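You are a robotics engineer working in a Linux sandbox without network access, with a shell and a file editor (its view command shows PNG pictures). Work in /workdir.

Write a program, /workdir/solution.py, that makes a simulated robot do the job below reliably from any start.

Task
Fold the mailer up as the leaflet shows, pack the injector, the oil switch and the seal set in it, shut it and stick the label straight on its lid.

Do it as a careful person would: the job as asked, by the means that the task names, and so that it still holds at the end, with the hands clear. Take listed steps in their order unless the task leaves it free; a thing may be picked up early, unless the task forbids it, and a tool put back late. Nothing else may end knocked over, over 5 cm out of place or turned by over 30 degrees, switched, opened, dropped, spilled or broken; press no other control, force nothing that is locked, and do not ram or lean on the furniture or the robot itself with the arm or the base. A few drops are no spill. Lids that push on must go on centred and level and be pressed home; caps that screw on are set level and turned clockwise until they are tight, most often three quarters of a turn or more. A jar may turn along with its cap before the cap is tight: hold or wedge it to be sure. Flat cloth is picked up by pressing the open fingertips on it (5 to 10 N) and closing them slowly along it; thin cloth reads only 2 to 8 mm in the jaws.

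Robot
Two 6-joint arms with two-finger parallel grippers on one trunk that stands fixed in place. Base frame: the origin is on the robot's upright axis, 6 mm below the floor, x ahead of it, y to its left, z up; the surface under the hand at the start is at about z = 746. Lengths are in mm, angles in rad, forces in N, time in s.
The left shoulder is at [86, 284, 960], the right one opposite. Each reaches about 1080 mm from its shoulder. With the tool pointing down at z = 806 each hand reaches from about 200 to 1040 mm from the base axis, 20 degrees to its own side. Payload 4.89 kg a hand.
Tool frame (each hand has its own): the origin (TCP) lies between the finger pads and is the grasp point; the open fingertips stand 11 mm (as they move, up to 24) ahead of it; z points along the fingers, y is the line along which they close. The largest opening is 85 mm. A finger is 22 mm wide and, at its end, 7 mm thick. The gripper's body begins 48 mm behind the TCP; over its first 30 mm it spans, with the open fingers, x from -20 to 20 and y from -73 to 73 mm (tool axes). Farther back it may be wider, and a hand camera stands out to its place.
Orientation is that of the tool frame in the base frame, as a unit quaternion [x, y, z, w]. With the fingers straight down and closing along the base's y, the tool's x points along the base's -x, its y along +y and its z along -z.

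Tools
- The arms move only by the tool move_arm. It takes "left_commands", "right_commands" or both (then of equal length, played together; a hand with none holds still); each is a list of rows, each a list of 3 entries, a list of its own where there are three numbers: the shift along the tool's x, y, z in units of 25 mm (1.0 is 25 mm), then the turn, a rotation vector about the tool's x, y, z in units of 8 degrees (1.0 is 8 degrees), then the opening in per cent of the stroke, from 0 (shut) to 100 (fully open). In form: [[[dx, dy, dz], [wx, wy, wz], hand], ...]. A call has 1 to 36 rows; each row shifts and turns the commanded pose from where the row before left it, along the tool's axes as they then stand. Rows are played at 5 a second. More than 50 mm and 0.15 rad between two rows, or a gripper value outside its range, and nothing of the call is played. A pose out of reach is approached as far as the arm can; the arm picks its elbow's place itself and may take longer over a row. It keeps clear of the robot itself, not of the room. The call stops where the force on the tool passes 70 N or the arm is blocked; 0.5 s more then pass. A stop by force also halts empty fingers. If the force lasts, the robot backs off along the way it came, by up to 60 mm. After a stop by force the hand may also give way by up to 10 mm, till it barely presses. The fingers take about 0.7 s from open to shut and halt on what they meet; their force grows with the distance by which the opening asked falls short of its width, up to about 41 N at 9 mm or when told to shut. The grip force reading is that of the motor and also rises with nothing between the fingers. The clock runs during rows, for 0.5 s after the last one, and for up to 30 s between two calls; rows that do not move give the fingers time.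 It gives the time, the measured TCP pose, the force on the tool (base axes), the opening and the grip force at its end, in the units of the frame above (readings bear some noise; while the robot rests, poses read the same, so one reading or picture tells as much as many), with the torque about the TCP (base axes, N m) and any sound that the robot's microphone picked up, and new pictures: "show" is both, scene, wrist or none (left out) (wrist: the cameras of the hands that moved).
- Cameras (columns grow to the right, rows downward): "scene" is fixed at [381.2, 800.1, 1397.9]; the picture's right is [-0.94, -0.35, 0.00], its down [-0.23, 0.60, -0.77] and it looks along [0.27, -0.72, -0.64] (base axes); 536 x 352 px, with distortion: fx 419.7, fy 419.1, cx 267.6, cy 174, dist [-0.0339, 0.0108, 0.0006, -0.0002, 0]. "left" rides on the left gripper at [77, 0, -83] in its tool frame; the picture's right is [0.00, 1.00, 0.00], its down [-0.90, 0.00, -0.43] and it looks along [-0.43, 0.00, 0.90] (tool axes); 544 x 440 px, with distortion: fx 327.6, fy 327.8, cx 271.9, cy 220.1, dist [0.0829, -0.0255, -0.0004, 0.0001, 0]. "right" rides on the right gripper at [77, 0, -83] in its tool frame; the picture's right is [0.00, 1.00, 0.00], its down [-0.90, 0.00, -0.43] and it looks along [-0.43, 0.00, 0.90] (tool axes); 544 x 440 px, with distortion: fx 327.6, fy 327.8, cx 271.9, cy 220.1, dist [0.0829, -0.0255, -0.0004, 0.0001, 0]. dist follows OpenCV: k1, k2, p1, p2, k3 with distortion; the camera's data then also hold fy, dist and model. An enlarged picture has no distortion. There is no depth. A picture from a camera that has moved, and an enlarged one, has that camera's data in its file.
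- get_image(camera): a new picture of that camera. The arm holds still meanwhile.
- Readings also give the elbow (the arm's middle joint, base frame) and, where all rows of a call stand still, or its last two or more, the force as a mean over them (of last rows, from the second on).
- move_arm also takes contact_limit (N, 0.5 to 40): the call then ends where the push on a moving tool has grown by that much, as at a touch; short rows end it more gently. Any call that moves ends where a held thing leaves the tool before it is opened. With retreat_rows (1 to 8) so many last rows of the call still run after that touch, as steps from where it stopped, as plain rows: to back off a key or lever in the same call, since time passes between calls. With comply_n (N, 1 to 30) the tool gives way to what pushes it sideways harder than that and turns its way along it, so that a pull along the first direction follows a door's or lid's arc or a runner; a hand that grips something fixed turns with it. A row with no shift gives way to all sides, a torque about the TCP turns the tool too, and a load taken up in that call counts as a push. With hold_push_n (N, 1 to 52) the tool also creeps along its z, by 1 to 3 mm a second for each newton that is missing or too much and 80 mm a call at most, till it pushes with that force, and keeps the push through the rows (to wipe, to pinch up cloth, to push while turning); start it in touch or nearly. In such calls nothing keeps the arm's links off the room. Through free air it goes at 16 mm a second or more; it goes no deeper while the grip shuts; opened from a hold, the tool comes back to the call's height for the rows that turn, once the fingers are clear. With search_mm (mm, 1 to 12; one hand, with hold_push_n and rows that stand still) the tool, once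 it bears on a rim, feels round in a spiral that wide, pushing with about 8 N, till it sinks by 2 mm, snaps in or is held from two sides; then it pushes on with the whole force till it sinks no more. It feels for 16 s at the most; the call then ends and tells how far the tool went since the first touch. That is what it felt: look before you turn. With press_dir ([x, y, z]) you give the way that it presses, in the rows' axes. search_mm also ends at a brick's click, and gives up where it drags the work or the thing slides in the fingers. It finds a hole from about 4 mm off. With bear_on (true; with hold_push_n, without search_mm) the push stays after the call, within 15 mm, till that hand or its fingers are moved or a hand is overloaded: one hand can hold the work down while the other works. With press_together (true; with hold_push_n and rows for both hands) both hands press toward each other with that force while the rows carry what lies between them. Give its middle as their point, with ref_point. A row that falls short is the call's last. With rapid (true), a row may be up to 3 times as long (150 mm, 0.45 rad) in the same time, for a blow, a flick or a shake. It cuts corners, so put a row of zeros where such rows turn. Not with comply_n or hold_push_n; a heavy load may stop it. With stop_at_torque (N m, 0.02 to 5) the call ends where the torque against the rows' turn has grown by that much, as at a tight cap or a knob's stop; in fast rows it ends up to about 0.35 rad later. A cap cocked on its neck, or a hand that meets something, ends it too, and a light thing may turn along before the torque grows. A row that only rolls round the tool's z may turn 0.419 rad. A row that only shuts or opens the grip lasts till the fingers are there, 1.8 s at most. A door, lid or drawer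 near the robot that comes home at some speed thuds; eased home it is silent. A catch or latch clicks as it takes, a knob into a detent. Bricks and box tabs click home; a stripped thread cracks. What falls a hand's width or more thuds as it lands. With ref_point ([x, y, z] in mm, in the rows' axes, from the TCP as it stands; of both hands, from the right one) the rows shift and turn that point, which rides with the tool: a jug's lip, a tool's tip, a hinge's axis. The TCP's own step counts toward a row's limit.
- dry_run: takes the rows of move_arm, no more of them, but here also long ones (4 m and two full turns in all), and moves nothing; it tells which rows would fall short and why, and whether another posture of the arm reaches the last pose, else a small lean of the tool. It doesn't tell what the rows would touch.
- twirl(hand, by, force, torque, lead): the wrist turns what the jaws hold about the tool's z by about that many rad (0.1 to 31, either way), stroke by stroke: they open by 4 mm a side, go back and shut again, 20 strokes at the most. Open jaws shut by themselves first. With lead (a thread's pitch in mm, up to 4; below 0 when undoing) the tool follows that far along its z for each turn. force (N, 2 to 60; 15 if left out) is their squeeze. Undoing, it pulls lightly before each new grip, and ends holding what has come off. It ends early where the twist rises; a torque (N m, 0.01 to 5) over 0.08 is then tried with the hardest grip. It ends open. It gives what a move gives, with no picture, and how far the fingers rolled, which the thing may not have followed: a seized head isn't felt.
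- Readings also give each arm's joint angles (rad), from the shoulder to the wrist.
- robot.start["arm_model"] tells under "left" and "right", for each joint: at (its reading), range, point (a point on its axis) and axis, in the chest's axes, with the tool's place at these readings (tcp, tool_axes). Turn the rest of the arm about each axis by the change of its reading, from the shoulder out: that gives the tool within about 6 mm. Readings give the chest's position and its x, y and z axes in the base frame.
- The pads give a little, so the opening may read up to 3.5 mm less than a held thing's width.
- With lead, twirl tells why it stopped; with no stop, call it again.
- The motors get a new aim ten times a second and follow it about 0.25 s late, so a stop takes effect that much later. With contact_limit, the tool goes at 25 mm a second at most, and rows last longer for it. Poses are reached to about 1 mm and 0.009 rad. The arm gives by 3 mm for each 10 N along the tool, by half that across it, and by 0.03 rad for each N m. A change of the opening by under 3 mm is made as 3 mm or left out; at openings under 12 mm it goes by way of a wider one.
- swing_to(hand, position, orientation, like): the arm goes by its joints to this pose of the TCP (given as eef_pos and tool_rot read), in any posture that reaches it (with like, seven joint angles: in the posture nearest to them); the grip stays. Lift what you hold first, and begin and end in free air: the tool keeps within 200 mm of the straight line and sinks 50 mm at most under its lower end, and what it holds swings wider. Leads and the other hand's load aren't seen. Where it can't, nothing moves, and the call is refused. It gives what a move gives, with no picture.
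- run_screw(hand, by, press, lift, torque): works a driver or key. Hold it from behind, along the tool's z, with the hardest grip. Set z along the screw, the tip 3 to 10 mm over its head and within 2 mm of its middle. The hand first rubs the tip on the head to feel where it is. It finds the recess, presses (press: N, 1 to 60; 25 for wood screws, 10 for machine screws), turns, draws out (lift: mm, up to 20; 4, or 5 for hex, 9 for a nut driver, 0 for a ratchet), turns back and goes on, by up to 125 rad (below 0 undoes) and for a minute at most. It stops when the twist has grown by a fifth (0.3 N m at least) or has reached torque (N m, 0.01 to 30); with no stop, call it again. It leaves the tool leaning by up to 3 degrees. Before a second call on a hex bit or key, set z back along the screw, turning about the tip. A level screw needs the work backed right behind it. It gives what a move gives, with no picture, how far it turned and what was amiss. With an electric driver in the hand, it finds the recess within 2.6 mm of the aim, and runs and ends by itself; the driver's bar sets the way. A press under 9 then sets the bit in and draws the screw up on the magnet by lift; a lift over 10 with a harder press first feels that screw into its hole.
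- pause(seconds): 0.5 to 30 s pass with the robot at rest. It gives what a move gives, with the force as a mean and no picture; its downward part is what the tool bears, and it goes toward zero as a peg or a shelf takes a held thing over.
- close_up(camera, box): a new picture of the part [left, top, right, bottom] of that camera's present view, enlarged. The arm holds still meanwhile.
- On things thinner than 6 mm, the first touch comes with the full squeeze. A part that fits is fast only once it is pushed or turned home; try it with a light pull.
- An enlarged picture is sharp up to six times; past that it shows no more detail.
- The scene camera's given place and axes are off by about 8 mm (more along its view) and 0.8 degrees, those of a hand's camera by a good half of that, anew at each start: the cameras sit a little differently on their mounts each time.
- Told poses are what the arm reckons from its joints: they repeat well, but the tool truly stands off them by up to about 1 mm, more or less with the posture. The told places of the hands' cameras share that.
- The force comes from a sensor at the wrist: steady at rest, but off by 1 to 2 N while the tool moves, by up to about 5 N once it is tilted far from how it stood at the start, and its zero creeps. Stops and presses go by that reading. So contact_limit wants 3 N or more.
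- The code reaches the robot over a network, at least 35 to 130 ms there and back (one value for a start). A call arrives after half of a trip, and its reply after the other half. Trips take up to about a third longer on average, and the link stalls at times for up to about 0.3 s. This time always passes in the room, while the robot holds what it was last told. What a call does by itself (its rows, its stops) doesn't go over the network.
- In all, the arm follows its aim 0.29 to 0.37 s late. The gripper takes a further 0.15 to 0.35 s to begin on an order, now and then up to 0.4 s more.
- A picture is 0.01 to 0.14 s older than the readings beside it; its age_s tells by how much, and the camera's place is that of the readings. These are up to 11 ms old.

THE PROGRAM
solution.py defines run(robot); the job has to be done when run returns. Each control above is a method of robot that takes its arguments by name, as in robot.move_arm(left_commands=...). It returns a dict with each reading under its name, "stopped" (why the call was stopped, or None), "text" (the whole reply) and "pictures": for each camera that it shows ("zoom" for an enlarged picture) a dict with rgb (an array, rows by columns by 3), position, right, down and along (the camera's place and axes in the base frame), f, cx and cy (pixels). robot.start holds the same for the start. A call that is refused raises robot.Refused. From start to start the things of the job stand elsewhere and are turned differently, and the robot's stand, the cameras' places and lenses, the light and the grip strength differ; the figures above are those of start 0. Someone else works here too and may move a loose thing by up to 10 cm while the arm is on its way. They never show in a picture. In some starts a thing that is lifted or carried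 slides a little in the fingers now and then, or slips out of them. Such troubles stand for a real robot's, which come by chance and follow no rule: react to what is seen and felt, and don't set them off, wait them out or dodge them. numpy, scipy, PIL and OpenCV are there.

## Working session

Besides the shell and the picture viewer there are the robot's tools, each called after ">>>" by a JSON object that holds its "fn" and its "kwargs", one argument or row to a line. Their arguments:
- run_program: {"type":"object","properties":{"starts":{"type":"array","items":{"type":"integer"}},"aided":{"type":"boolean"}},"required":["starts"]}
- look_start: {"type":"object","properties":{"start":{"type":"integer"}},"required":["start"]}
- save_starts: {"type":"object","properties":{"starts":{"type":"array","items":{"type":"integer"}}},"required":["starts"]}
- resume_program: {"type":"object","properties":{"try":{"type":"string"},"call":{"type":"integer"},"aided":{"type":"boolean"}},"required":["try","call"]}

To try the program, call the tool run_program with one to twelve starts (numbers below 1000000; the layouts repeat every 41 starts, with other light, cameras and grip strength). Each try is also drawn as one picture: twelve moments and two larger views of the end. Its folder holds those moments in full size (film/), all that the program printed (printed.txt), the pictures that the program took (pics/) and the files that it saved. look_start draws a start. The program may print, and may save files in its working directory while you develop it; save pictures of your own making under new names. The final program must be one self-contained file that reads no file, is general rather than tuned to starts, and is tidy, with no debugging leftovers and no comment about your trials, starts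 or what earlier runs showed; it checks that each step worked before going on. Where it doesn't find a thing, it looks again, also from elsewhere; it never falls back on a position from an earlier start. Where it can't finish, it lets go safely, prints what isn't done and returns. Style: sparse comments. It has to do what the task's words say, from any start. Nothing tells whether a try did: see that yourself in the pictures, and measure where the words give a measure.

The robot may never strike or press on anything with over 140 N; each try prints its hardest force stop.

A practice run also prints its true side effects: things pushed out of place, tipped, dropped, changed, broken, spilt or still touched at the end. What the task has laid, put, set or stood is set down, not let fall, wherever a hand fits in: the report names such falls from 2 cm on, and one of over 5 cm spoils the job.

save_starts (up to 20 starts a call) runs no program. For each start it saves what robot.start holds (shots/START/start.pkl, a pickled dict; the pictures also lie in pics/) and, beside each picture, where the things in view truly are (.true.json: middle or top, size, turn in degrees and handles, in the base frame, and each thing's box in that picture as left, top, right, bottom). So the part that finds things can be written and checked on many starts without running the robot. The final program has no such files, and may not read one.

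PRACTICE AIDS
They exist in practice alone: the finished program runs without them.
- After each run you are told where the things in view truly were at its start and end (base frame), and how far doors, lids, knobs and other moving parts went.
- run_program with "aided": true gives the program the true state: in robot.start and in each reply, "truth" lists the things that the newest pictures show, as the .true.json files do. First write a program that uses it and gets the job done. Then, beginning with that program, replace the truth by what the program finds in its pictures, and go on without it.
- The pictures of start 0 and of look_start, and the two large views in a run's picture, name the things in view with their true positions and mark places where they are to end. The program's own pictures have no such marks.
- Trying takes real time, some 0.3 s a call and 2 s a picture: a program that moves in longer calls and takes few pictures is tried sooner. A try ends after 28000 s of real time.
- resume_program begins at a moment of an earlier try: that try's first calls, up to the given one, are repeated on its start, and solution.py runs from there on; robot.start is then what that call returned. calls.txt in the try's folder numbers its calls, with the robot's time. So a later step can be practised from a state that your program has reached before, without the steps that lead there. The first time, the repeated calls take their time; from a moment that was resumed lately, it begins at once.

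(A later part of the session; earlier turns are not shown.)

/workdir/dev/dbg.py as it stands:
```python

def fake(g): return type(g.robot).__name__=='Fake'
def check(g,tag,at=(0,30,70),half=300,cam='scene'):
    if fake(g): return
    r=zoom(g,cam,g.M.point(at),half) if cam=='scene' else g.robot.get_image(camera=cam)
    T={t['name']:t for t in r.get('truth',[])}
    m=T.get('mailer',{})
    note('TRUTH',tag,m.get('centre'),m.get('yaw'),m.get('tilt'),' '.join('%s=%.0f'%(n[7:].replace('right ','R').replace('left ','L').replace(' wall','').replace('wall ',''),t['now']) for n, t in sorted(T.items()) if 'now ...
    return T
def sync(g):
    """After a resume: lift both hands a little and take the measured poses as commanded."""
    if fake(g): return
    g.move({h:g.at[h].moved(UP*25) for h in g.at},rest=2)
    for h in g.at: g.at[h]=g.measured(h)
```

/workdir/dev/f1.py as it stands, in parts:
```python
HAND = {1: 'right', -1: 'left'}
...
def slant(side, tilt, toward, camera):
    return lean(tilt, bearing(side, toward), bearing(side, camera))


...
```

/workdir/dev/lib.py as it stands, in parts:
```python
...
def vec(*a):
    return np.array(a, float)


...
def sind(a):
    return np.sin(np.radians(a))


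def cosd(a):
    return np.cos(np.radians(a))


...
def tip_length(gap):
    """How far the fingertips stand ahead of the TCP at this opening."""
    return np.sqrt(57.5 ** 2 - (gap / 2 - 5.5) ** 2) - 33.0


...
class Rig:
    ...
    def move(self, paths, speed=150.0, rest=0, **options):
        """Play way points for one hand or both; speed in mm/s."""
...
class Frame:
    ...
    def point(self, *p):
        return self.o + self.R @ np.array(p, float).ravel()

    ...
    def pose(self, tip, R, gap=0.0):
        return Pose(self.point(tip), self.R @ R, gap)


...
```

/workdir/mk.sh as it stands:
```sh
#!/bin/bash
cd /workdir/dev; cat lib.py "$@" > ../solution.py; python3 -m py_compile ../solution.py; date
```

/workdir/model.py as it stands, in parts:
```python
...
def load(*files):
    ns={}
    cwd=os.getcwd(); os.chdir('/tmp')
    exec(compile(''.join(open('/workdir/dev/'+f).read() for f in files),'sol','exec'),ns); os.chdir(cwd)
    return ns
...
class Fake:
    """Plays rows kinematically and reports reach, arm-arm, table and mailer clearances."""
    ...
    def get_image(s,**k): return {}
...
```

View /tmp/a.png

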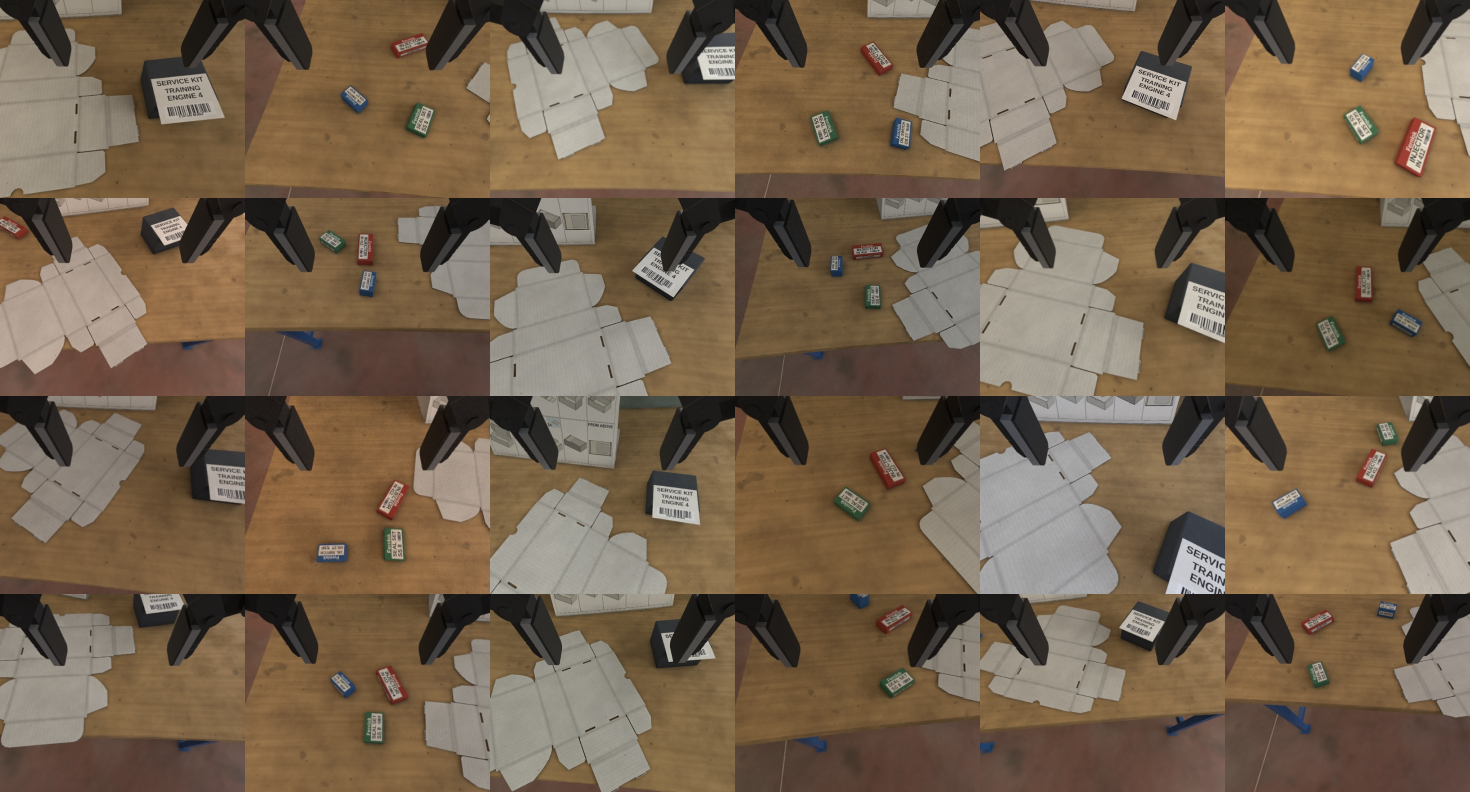

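```bash
cd /workdir && cat > dev/e6.py <<'E'

import pickle
LENS = vec(77, 0, -83)
def viewpoint(F, target, distance, R, gap=0.0):
    tcp = np.asarray(target, float) - R @ (distance * vec(-sind(10), 0, cosd(10)) + LENS)
    return F.pose(tcp + R[:, 2] * tip_length(gap), R, gap)
def main(g):
    out=[]
    def shoot(p):
        g.move(p,speed=200,rest=2)
        if not fake(g):
            for h in p:
                r=g.robot.get_image(camera=h); out.append((h,dict(r['pictures'][h]),r['truth']))
    W=Frame((0,0,740),-90)
    shoot({HAND[s]:viewpoint(W,(s*260-40,590,0),620,slant(s,15,90,-90)) for s in (1,-1)})
    shoot({HAND[s]:viewpoint(W,(s*240-40,830,0),600,slant(s,0,90,-90)) for s in (1,-1)})
    m=g.robot.mailer if fake(g) else [t for o in out for t in o[2] if t['name']=='mailer'][0]
    C=Frame(Frame(m['centre'],m['yaw']).point(0,50,0),-90)
    shoot({HAND[s]:viewpoint(C,(s*50,0,0),380,slant(s,25,-10,-20)) for s in (1,-1)})
    shoot({HAND[s]:viewpoint(C,(s*60,0,0),380,slant(s,32,-35,-150)) for s in (1,-1)})
    if not fake(g): pickle.dump(out,open('views.pkl','wb'))
E
cat > /tmp/o.py <<'E'
import sys,json,pickle
sys.path.insert(0,'/workdir')
import model
ns=model.load('lib.py','geom.py','f1.py','dbg.py','e6.py')
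for s in range(26):
    f=model.Fake(ns,pickle.load(open(f'/workdir/shots/{s}/start.pkl','rb')))
    f.mailer=[t for c in ('scene','left','right') for t in json.load(open(f'/workdir/shots/{s}/pics/000_{c}.true.json'))['things'] if t['name']=='mailer'][0]
    print(s,f.mailer['centre'],f.mailer['yaw'],end=' | ')
    g=f.rig=ns['Rig'](f);ns['main'](g)
print(f.t)
E
python3 /tmp/o.py; ./mk.sh geom.py f1.py dbg.py e6.py
```

```text
0 [641.0, 50.0, 747.0] -84.0 | shoot:1<main:8 (9) l REACH -70@8; l JOINT2 0@6; r REACH -861@6; r JOINT1 0@6
shoot:1<main:9 (5) l REACH -942@3; l JOINT1 0@0; r REACH -912@1; r JOINT1 0@0; r JOINT3 0@2; l JOINT3 0@4; r JOINT2 0@4
shoot:1<main:12 (12) l REACH -256@2; l JOINT5 0@0; r REACH -330@0; r JOINT5 0@0; l JOINT2 0@1; r JOINT2 0@1; r JOINT3 0@8; l JOINT3 0@6; l JOINT1 6@9
shoot:1<main:13 (18) l JOINT1 0@5; r JOINT3 2@0; r REACH -456@15; r JOINT5 0@3; l REACH -410@15; l JOINT5 0@4; r JOINT1 0@8
1 [692.0, -164.0, 746.0] -131.0 | shoot:1<main:8 (8) l REACH -70@7; l JOINT2 0@5; r REACH -861@5; r JOINT1 0@5
shoot:1<main:9 (5) l REACH -942@3; l JOINT1 0@0; r REACH -912@1; r JOINT1 0@0; r JOINT2 0@2; r JOINT5 0@3; l JOINT3 0@4
shoot:1<main:12 (13) l REACH -233@2; l JOINT5 0@0; r REACH -304@1; r JOINT2 0@0; l JOINT2 0@1; r JOINT5 0@1; r JOINT3 1@8; l JOINT3 0@8; r JOINT0 0@10
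shoot:1<main:13 (18) l REACH -499@15; l JOINT2 0@0; r REACH -349@15; r JOINT0 0@0; l JOINT3 0@3; l JOINT5 0@2
2 [715.0, 6.0, 733.0] -156.0 | shoot:1<main:8 (10) l REACH -70@9; l JOINT2 0@7; r REACH -861@7; r JOINT1 0@7
shoot:1<main:9 (5) l REACH -942@3; l JOINT1 0@0; r REACH -912@1; r JOINT1 0@0; r JOINT3 0@2; r JOINT2 0@3; l JOINT3 0@4
shoot:1<main:12 (12) l REACH -408@0; l JOINT1 0@0; r REACH -787@0; r JOINT3 0@0; l JOINT2 0@1; r JOINT2 0@1; l JOINT3 0@9
shoot:1<main:13 (18) l REACH -440@15; l JOINT3 0@0; r JOINT3 1@0; r JOINT5 0@4; r REACH -408@15; l JOINT5 0@6; r JOINT1 0@8; l JOINT1 0@10
3 [613.0, -18.0, 733.0] -107.0 | shoot:1<main:8 (9) l REACH -70@8; l JOINT2 0@6; r REACH -861@6; r JOINT1 0@6
shoot:1<main:9 (5) l REACH -942@3; l JOINT1 0@0; r REACH -912@1; r JOINT1 0@0; r JOINT2 0@2; r JOINT3 0@3; l JOINT3 0@4
shoot:1<main:12 (12) l REACH -348@0; l JOINT1 1@0; r REACH -282@0; r JOINT2 0@0; l JOINT2 0@1; l JOINT3 1@6; r JOINT3 4@6; r JOINT1 1@9
shoot:1<main:13 (18) l JOINT1 0@3; r JOINT1 0@1; r REACH -425@15; l REACH -452@15
4 [757.0, 99.0, 745.0] -152.0 | shoot:1<main:8 (11) l REACH -70@10; l JOINT2 0@8; r REACH -861@8; r JOINT1 0@8
shoot:1<main:9 (5) l REACH -942@3; l JOINT1 0@0; r REACH -912@1; r JOINT1 0@0; r JOINT3 0@2; l JOINT3 0@4; r JOINT2 0@4
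shoot:1<main:12 (12) l REACH -269@1; l JOINT5 0@0; r REACH -339@0; r JOINT5 0@0; l JOINT2 0@1; r JOINT2 0@2; r JOINT3 2@7; l JOINT3 3@11
shoot:1<main:13 (18) l REACH -397@15; l JOINT2 0@0; r REACH -439@15; r JOINT2 0@0; l JOINT3 0@1; r JOINT3 0@1; l JOINT5 0@9; l JOINT1 0@14
5 [795.0, -22.0, 749.0] 174.0 | shoot:1<main:8 (9) l REACH -70@8; l JOINT2 0@6; r REACH -861@6; r JOINT1 0@6
shoot:1<main:9 (5) l REACH -942@3; l JOINT1 0@0; r REACH -912@1; r JOINT1 0@0; r JOINT3 0@2; l JOINT3 0@4; r JOINT5 0@4
shoot:1<main:12 (12) l REACH -742@0; l JOINT2 0@0; r REACH -297@0; r JOINT2 0@0; l JOINT5 0@1; r JOINT3 0@7
shoot:1<main:13 (18) l REACH -445@15; l JOINT3 0@0; r REACH -389@15; r JOINT3 0@3; l JOINT2 0@1; r JOINT2 0@1; r JOINT5 0@10
6 [741.0, -132.0, 737.0] 31.0 | shoot:1<main:8 (9) l REACH -70@8; l JOINT2 0@6; r REACH -861@6; r JOINT1 0@6
shoot:1<main:9 (5) l REACH -942@3; l JOINT1 0@0; r REACH -912@1; r JOINT1 0@0; r JOINT3 0@2; l JOINT3 0@4; r JOINT2 0@4
shoot:1<main:12 (12) l REACH -756@0; l JOINT2 0@0; r REACH -246@3; r JOINT2 0@0; l JOINT1 0@1; l SING 14@1; l fore/TRUNK 29@1; l JOINT5 0@2; r JOINT5 0@3; r JOINT3 0@6; l JOINT3 0@8; r JOINT1 7@9
shoot:1<main:13 (18) l REACH -462@15; l JOINT3 0@0; r JOINT1 0@5; r REACH -390@15; l JOINT5 0@7; l JOINT1 0@10
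7 [789.0, 49.0, 749.0] 86.0 | shoot:1<main:8 (11) l REACH -70@10; l JOINT2 0@8; r REACH -860@9; r JOINT1 0@8
shoot:1<main:9 (5) l REACH -942@3; l JOINT1 0@0; r REACH -912@1; r JOINT1 0@0; r JOINT2 0@2; l JOINT3 0@4
shoot:1<main:12 (12) l REACH -252@3; l JOINT5 0@0; r REACH -300@0; r JOINT2 0@0; l JOINT2 0@1; l JOINT3 0@8; r JOINT3 2@9
shoot:1<main:13 (18) l JOINT3 0@0; r REACH -445@15; r JOINT3 0@0; l JOINT5 0@5; l REACH -404@15; r JOINT5 0@9; l JOINT1 0@10; r JOINT1 0@13
8 [593.0, -180.0, 739.0] -74.0 | shoot:1<main:8 (9) l REACH -70@8; l JOINT2 0@6; r REACH -861@6; r JOINT1 0@6
shoot:1<main:9 (5) l REACH -942@3; l JOINT1 0@0; r REACH -912@1; r JOINT1 0@0; r JOINT2 0@2; r JOINT3 0@3; l JOINT3 0@4
shoot:1<main:12 (13) l REACH -308@0; l JOINT5 0@0; r REACH -325@0; r JOINT5 0@0; l JOINT2 0@1; r JOINT2 0@1; r JOINT3 0@5; l JOINT3 0@7; r JOINT0 7@8; r JOINT1 0@10
shoot:1<main:13 (18) l REACH -506@15; l JOINT3 0@0; r REACH -362@15; r JOINT1 0@0; l JOINT5 0@2; l JOINT1 0@7
9 [652.0, 2.0, 735.0] -66.0 | shoot:1<main:8 (10) l REACH -70@9; l JOINT2 0@7; r REACH -861@7; r JOINT1 0@7
shoot:1<main:9 (5) l REACH -942@3; l JOINT1 0@0; r REACH -912@1; r JOINT1 0@0; r JOINT3 0@2; r JOINT2 0@3; l JOINT3 0@4
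shoot:1<main:12 (12) l REACH -237@3; l JOINT5 0@0; r REACH -327@0; r JOINT5 0@0; l JOINT2 0@1; r JOINT2 0@1; l JOINT3 0@6; r JOINT3 0@6; l JOINT1 6@9
shoot:1<main:13 (18) l JOINT1 0@5; r JOINT3 4@0; r JOINT1 0@6; r JOINT5 0@4; l REACH -422@15; l JOINT5 0@4; r REACH -440@15
10 [668.0, -44.0, 734.0] -104.0 | shoot:1<main:8 (9) l REACH -70@8; l JOINT2 0@6; r REACH -861@6; r JOINT1 0@6
shoot:1<main:9 (5) l REACH -942@3; l JOINT1 0@0; r REACH -912@1; r JOINT1 0@0; r JOINT3 0@2; r JOINT2 0@3; l JOINT3 0@4; r JOINT5 0@4
shoot:1<main:12 (12) l REACH -366@0; l JOINT1 1@0; r REACH -242@0; r JOINT2 0@0; l JOINT2 0@1; l JOINT3 0@8; r JOINT5 4@4; r JOINT3 0@6
shoot:1<main:13 (18) l REACH -449@15; l JOINT3 0@0; r JOINT3 6@0; r JOINT1 0@6; l JOINT5 0@4; r JOINT5 0@5; r REACH -404@15; l JOINT1 0@8
11 [678.0, -28.0, 737.0] -159.0 | shoot:1<main:8 (9) l REACH -70@8; l JOINT2 0@6; r REACH -861@6; r JOINT1 0@6
shoot:1<main:9 (5) l REACH -942@3; l JOINT1 0@0; r REACH -912@1; r JOINT1 0@0; r JOINT3 0@2; r JOINT2 0@3; l JOINT3 0@4
shoot:1<main:12 (12) l REACH -401@0; l JOINT1 0@0; r REACH -287@0; r JOINT2 0@0; l JOINT2 0@1; r JOINT3 0@6; l JOINT3 0@8; r JOINT1 5@9
shoot:1<main:13 (18) l REACH -461@15; l JOINT3 0@0; r JOINT1 0@4; l JOINT5 0@3; r REACH -399@15; l JOINT1 0@8
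12 [729.0, -66.0, 743.0] -32.0 | shoot:1<main:8 (9) l REACH -70@8; l JOINT2 0@6; r REACH -861@6; r JOINT1 0@6
shoot:1<main:9 (5) l REACH -942@3; l JOINT1 0@0; r REACH -912@1; r JOINT1 0@0; r JOINT3 0@2; r JOINT2 0@3; l JOINT3 0@4; r JOINT5 0@4
shoot:1<main:12 (12) l REACH -307@0; l JOINT5 0@0; r REACH -301@0; r JOINT2 0@0; l JOINT2 0@1; l JOINT3 0@9; r JOINT3 0@8
shoot:1<main:13 (18) l REACH -431@15; l JOINT2 0@0; r REACH -413@15; r JOINT3 0@0; l JOINT3 0@1; r JOINT5 0@6; l JOINT5 0@9; r JOINT1 0@11; l JOINT1 0@13
13 [750.0, -110.0, 737.0] -11.0 | shoot:1<main:8 (10) l REACH -70@9; l JOINT2 0@7; r REACH -861@7; r JOINT1 0@7
shoot:1<main:9 (5) l REACH -942@3; l JOINT1 0@0; r REACH -912@1; r JOINT1 0@0; r JOINT3 0@2; l JOINT3 0@4; r JOINT5 0@4
shoot:1<main:12 (12) l REACH -442@0; l JOINT1 0@0; l SING 13@0; l fore/TRUNK 30@0; r REACH -262@1; r JOINT2 0@0; l JOINT2 0@1; l JOINT3 0@9; r JOINT3 0@9
shoot:1<main:13 (18) l REACH -444@15; l JOINT2 0@0; r REACH -396@15; r JOINT3 0@0; l JOINT3 0@2; r JOINT5 0@5; r JOINT1 0@10; l JOINT1 0@13
14 [623.0, -85.0, 744.0] 153.0 | shoot:1<main:8 (10) l REACH -70@9; l JOINT2 0@7; r REACH -861@7; r JOINT1 0@7
shoot:1<main:9 (5) l REACH -942@3; l JOINT1 0@0; r REACH -912@1; r JOINT1 0@0; r JOINT2 0@2; r JOINT3 0@3; l JOINT3 0@4
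shoot:1<main:12 (13) l REACH -722@0; l JOINT2 0@0; r REACH -251@2; r JOINT2 0@0; l JOINT3 0@1; l fore/TRUNK 22@1; r JOINT5 0@2; l JOINT5 0@3; r JOINT3 7@5; r JOINT1 0@10; l JOINT1 4@10
shoot:1<main:13 (18) l JOINT1 0@3; r REACH -391@15; r JOINT1 0@0; l REACH -508@15; l JOINT5 0@2
15 [732.0, 9.0, 739.0] 35.0 | shoot:1<main:8 (10) l REACH -70@9; l JOINT2 0@7; r REACH -861@7; r JOINT1 0@7
shoot:1<main:9 (5) l REACH -942@3; l JOINT1 0@0; r REACH -912@1; r JOINT1 0@0; r JOINT3 0@2; l JOINT3 0@4; r JOINT2 0@4
shoot:1<main:12 (12) l REACH -238@3; l JOINT5 0@0; r REACH -254@3; r JOINT2 0@0; l JOINT2 0@1; r JOINT5 0@3; l JOINT3 2@7; r JOINT3 0@8; l JOINT1 7@9
shoot:1<main:13 (18) l JOINT1 0@5; r JOINT3 0@0; r REACH -450@15; r JOINT5 0@3; l REACH -410@15; l JOINT5 0@4; r JOINT1 0@8
16 [742.0, 115.0, 750.0] 124.0 | shoot:1<main:8 (10) l REACH -70@9; l JOINT2 0@7; r REACH -861@8; r JOINT1 0@7
shoot:1<main:9 (5) l REACH -942@3; l JOINT1 0@0; r REACH -912@1; r JOINT1 0@0; r JOINT3 0@2; r JOINT2 0@3; l JOINT3 0@4
shoot:1<main:12 (12) l REACH -229@3; l JOINT5 0@0; r REACH -261@1; r JOINT2 0@0; l JOINT2 0@1; l JOINT3 0@6; r JOINT3 0@7; l JOINT1 7@9
shoot:1<main:13 (18) l JOINT1 0@6; r REACH -465@15; r JOINT3 0@0; r JOINT5 0@4; l REACH -394@15; l JOINT5 0@5; r JOINT1 0@10
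17 [645.0, 2.0, 733.0] -73.0 | shoot:1<main:8 (9) l REACH -70@8; l JOINT2 0@6; r REACH -861@6; r JOINT1 0@6
shoot:1<main:9 (5) l REACH -942@3; l JOINT1 0@0; r REACH -912@1; r JOINT1 0@0; r JOINT3 0@2; l JOINT3 0@4; r JOINT5 0@4
shoot:1<main:12 (12) l REACH -280@1; l JOINT5 0@0; r REACH -266@2; r JOINT2 0@0; l JOINT2 0@2; r JOINT5 0@2; l JOINT3 0@6; r JOINT3 0@7; l JOINT1 5@9
shoot:1<main:13 (18) l JOINT1 0@4; r JOINT3 5@0; r JOINT1 0@5; r JOINT5 0@4; l REACH -425@15; r REACH -439@15
18 [848.0, -88.0, 747.0] 93.0 | shoot:1<main:8 (9) l REACH -70@8; l JOINT2 0@6; r REACH -861@6; r JOINT1 0@6
shoot:1<main:9 (5) l REACH -942@3; l JOINT1 0@0; r REACH -912@1; r JOINT1 0@0; r JOINT3 0@2; l JOINT3 0@4; r JOINT2 0@4
shoot:1<main:12 (12) l REACH -316@0; l JOINT5 0@0; r REACH -248@2; r JOINT5 0@0; l JOINT2 0@1; r JOINT2 0@1; l JOINT3 0@8; r JOINT3 0@9
shoot:1<main:13 (18) l REACH -451@15; l JOINT2 0@0; r REACH -380@15; r JOINT2 0@0; r JOINT3 0@4; l JOINT3 0@4; r JOINT5 0@11
19 [588.0, 9.0, 739.0] -98.0 | shoot:1<main:8 (10) l REACH -70@9; l JOINT2 0@7; r REACH -861@7; r JOINT1 0@7
shoot:1<main:9 (5) l REACH -942@3; l JOINT1 0@0; r REACH -912@1; r JOINT1 0@0; r JOINT2 0@2; r JOINT3 0@3; l JOINT3 0@4; r fore/TRUNK 14@4
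shoot:1<main:12 (12) l REACH -230@0; l JOINT5 0@0; r REACH -233@1; r JOINT2 0@0; l JOINT2 0@1; l JOINT3 1@5; r JOINT3 0@5; l JOINT1 1@9; r JOINT1 1@9
shoot:1<main:13 (18) l JOINT1 0@1; r JOINT1 0@1; l REACH -445@15; r REACH -447@15
20 [735.0, -208.0, 735.0] 24.0 | shoot:1<main:8 (9) l REACH -70@8; l JOINT2 0@6; r REACH -861@6; r JOINT1 0@6
shoot:1<main:9 (5) l REACH -942@3; l JOINT1 0@0; r REACH -912@1; r JOINT1 0@0; r JOINT3 0@2; r JOINT2 0@3; l JOINT3 0@4
shoot:1<main:12 (12) l REACH -230@0; l JOINT5 0@0; r REACH -330@0; r JOINT5 0@0; l JOINT2 0@1; r JOINT2 0@1; l JOINT3 0@5; r JOINT3 0@6; r JOINT0 2@9
shoot:1<main:13 (18) l REACH -487@15; l JOINT2 0@0; r JOINT0 0@5; l JOINT3 0@1; r REACH -355@15; r JOINT1 0@10; l JOINT1 0@13
21 [715.0, 86.0, 735.0] -105.0 | shoot:1<main:8 (11) l REACH -70@10; l JOINT2 0@8; r REACH -861@8; r JOINT1 0@8
shoot:1<main:9 (5) l REACH -942@3; l JOINT1 0@0; r REACH -912@1; r JOINT1 0@0; r JOINT2 0@2; r JOINT3 0@3; l JOINT3 0@4
shoot:1<main:12 (12) l REACH -237@4; l JOINT5 0@0; r REACH -338@0; r JOINT5 0@0; l JOINT2 0@1; r JOINT2 0@1; l JOINT3 0@9; r JOINT3 2@10
shoot:1<main:13 (18) l REACH -391@15; l JOINT3 0@0; r REACH -447@15; r JOINT3 0@2; r JOINT2 0@1; l JOINT5 0@5; l JOINT1 0@10; r JOINT1 0@14
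22 [738.0, 9.0, 751.0] -105.0 | shoot:1<main:8 (8) l REACH -70@7; l JOINT2 0@5; r REACH -861@5; r JOINT1 0@5
shoot:1<main:9 (5) l REACH -942@3; l JOINT1 0@0; r REACH -912@1; r JOINT1 0@0; r JOINT3 0@2; l JOINT3 0@4; r JOINT2 0@4
shoot:1<main:12 (12) l REACH -255@4; l JOINT5 0@0; r REACH -296@0; r JOINT2 0@0; l JOINT2 0@1; l JOINT3 1@4; r JOINT3 2@11
shoot:1<main:13 (18) l REACH -419@15; l JOINT2 0@0; r REACH -416@15; r JOINT2 0@0; l JOINT3 0@4; r JOINT3 0@4; l JOINT5 0@14; r JOINT5 0@14
23 [700.0, -165.0, 745.0] -77.0 | shoot:1<main:8 (9) l REACH -70@8; l JOINT2 0@6; r REACH -861@6; r JOINT1 0@6
shoot:1<main:9 (5) l REACH -942@3; l JOINT1 0@0; r REACH -912@1; r JOINT1 0@0; r JOINT2 0@2; l JOINT3 0@4; r JOINT5 0@4
shoot:1<main:12 (12) l REACH -233@9; l JOINT5 0@0; r REACH -291@0; r JOINT2 0@0; l JOINT2 0@1; r JOINT3 0@8; l JOINT3 0@11
shoot:1<main:13 (18) l REACH -481@15; l JOINT2 0@0; r JOINT0 0@6; l JOINT3 0@1; r REACH -357@15; r JOINT1 0@11
24 [664.0, -14.0, 740.0] -66.0 | shoot:1<main:8 (9) l REACH -70@8; l JOINT2 0@6; r REACH -861@6; r JOINT1 0@6
shoot:1<main:9 (5) l REACH -942@3; l JOINT1 0@0; r REACH -912@1; r JOINT1 0@0; r JOINT3 0@2; r JOINT2 4@3; l JOINT3 0@4
shoot:1<main:12 (12) l REACH -287@1; l JOINT5 0@0; r REACH -293@1; r JOINT2 0@0; r JOINT5 0@1; l JOINT2 0@2; l JOINT3 0@4; r JOINT3 0@7
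shoot:1<main:13 (18) l JOINT3 4@0; r JOINT3 3@0; l JOINT1 0@7; r JOINT5 0@4; l REACH -427@15; l JOINT5 0@4; r REACH -432@15; r JOINT1 0@7
25 [721.0, -147.0, 748.0] 106.0 | shoot:1<main:8 (9) l REACH -70@8; l JOINT2 0@6; r REACH -861@6; r JOINT1 0@6
shoot:1<main:9 (5) l REACH -942@3; l JOINT1 0@0; r REACH -912@1; r JOINT1 0@0; r JOINT3 0@2; r JOINT2 0@3; l JOINT3 0@4
shoot:1<main:12 (12) l REACH -310@0; l JOINT5 0@0; r REACH -245@1; r JOINT2 0@0; l JOINT2 0@1; r JOINT3 0@5; l JOINT3 0@7; r JOINT0 5@8; r JOINT1 2@9
shoot:1<main:13 (18) l REACH -497@15; l JOINT3 0@0; r JOINT1 0@2; r REACH -361@15; l JOINT5 0@7; l JOINT1 0@11
11.2
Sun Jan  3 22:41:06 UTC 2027
```

```bash
cd /workdir && cat >> model.py <<'E'
def summary(fakes,top=25):
    A={}
    for tag,f in fakes:
        for where,W in f.issues:
            for k,v in W.items():
                a=A.setdefault('<'.join(where),{}).setdefault(k,[1e9,None,set()]);a[2].add(tag)
                if v[0]<a[0]:a[0],a[1]=v[0],tag
    for w,D in list(A.items())[:top]: print((w+' '+'; '.join('%s %.0f x%d@%s'%(k,a[0],len(a[2]),a[1]) for k,a in D.items()))[:230])
def things(s):
    import json
    return {t['name']:t for c in ('scene','left','right') for t in json.load(open(f'/workdir/shots/{s}/pics/000_{c}.true.json'))['things']}
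E
python3 - <<'E'
s=open('dev/e6.py').read()
s=s.replace("(s*260-40,590,0),620,slant(s,15,90,-90)","(s*270,565,0),540,slant(s,0,90,-90)").replace("(s*240-40,830,0),600,slant(s,0,90,-90)","(s*270,830,0),570,slant(s,18,-90,-90)")
s=s.replace("380,slant(s,25,-10,-20)","380,slant(s,28,-45,-20)").replace("380,slant(s,32,-35,-150)","380,slant(s,34,-35,-150)")
open('dev/e6.py','w').write(s)
E
cat > /tmp/o.py <<'E'
import sys,json,pickle
sys.path.insert(0,'/workdir')
import model
ns=model.load('lib.py','geom.py','f1.py','dbg.py','e6.py');F=[]
for s in range(26):
    f=model.Fake(ns,pickle.load(open(f'/workdir/shots/{s}/start.pkl','rb')),verbose=False)
    f.mailer=model.things(s)['mailer']
    g=f.rig=ns['Rig'](f);ns['main'](g);F.append((s,f))
model.summary(F)
E
python3 /tmp/o.py; ./mk.sh geom.py f1.py dbg.py e6.py
```

```text
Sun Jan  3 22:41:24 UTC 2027
```

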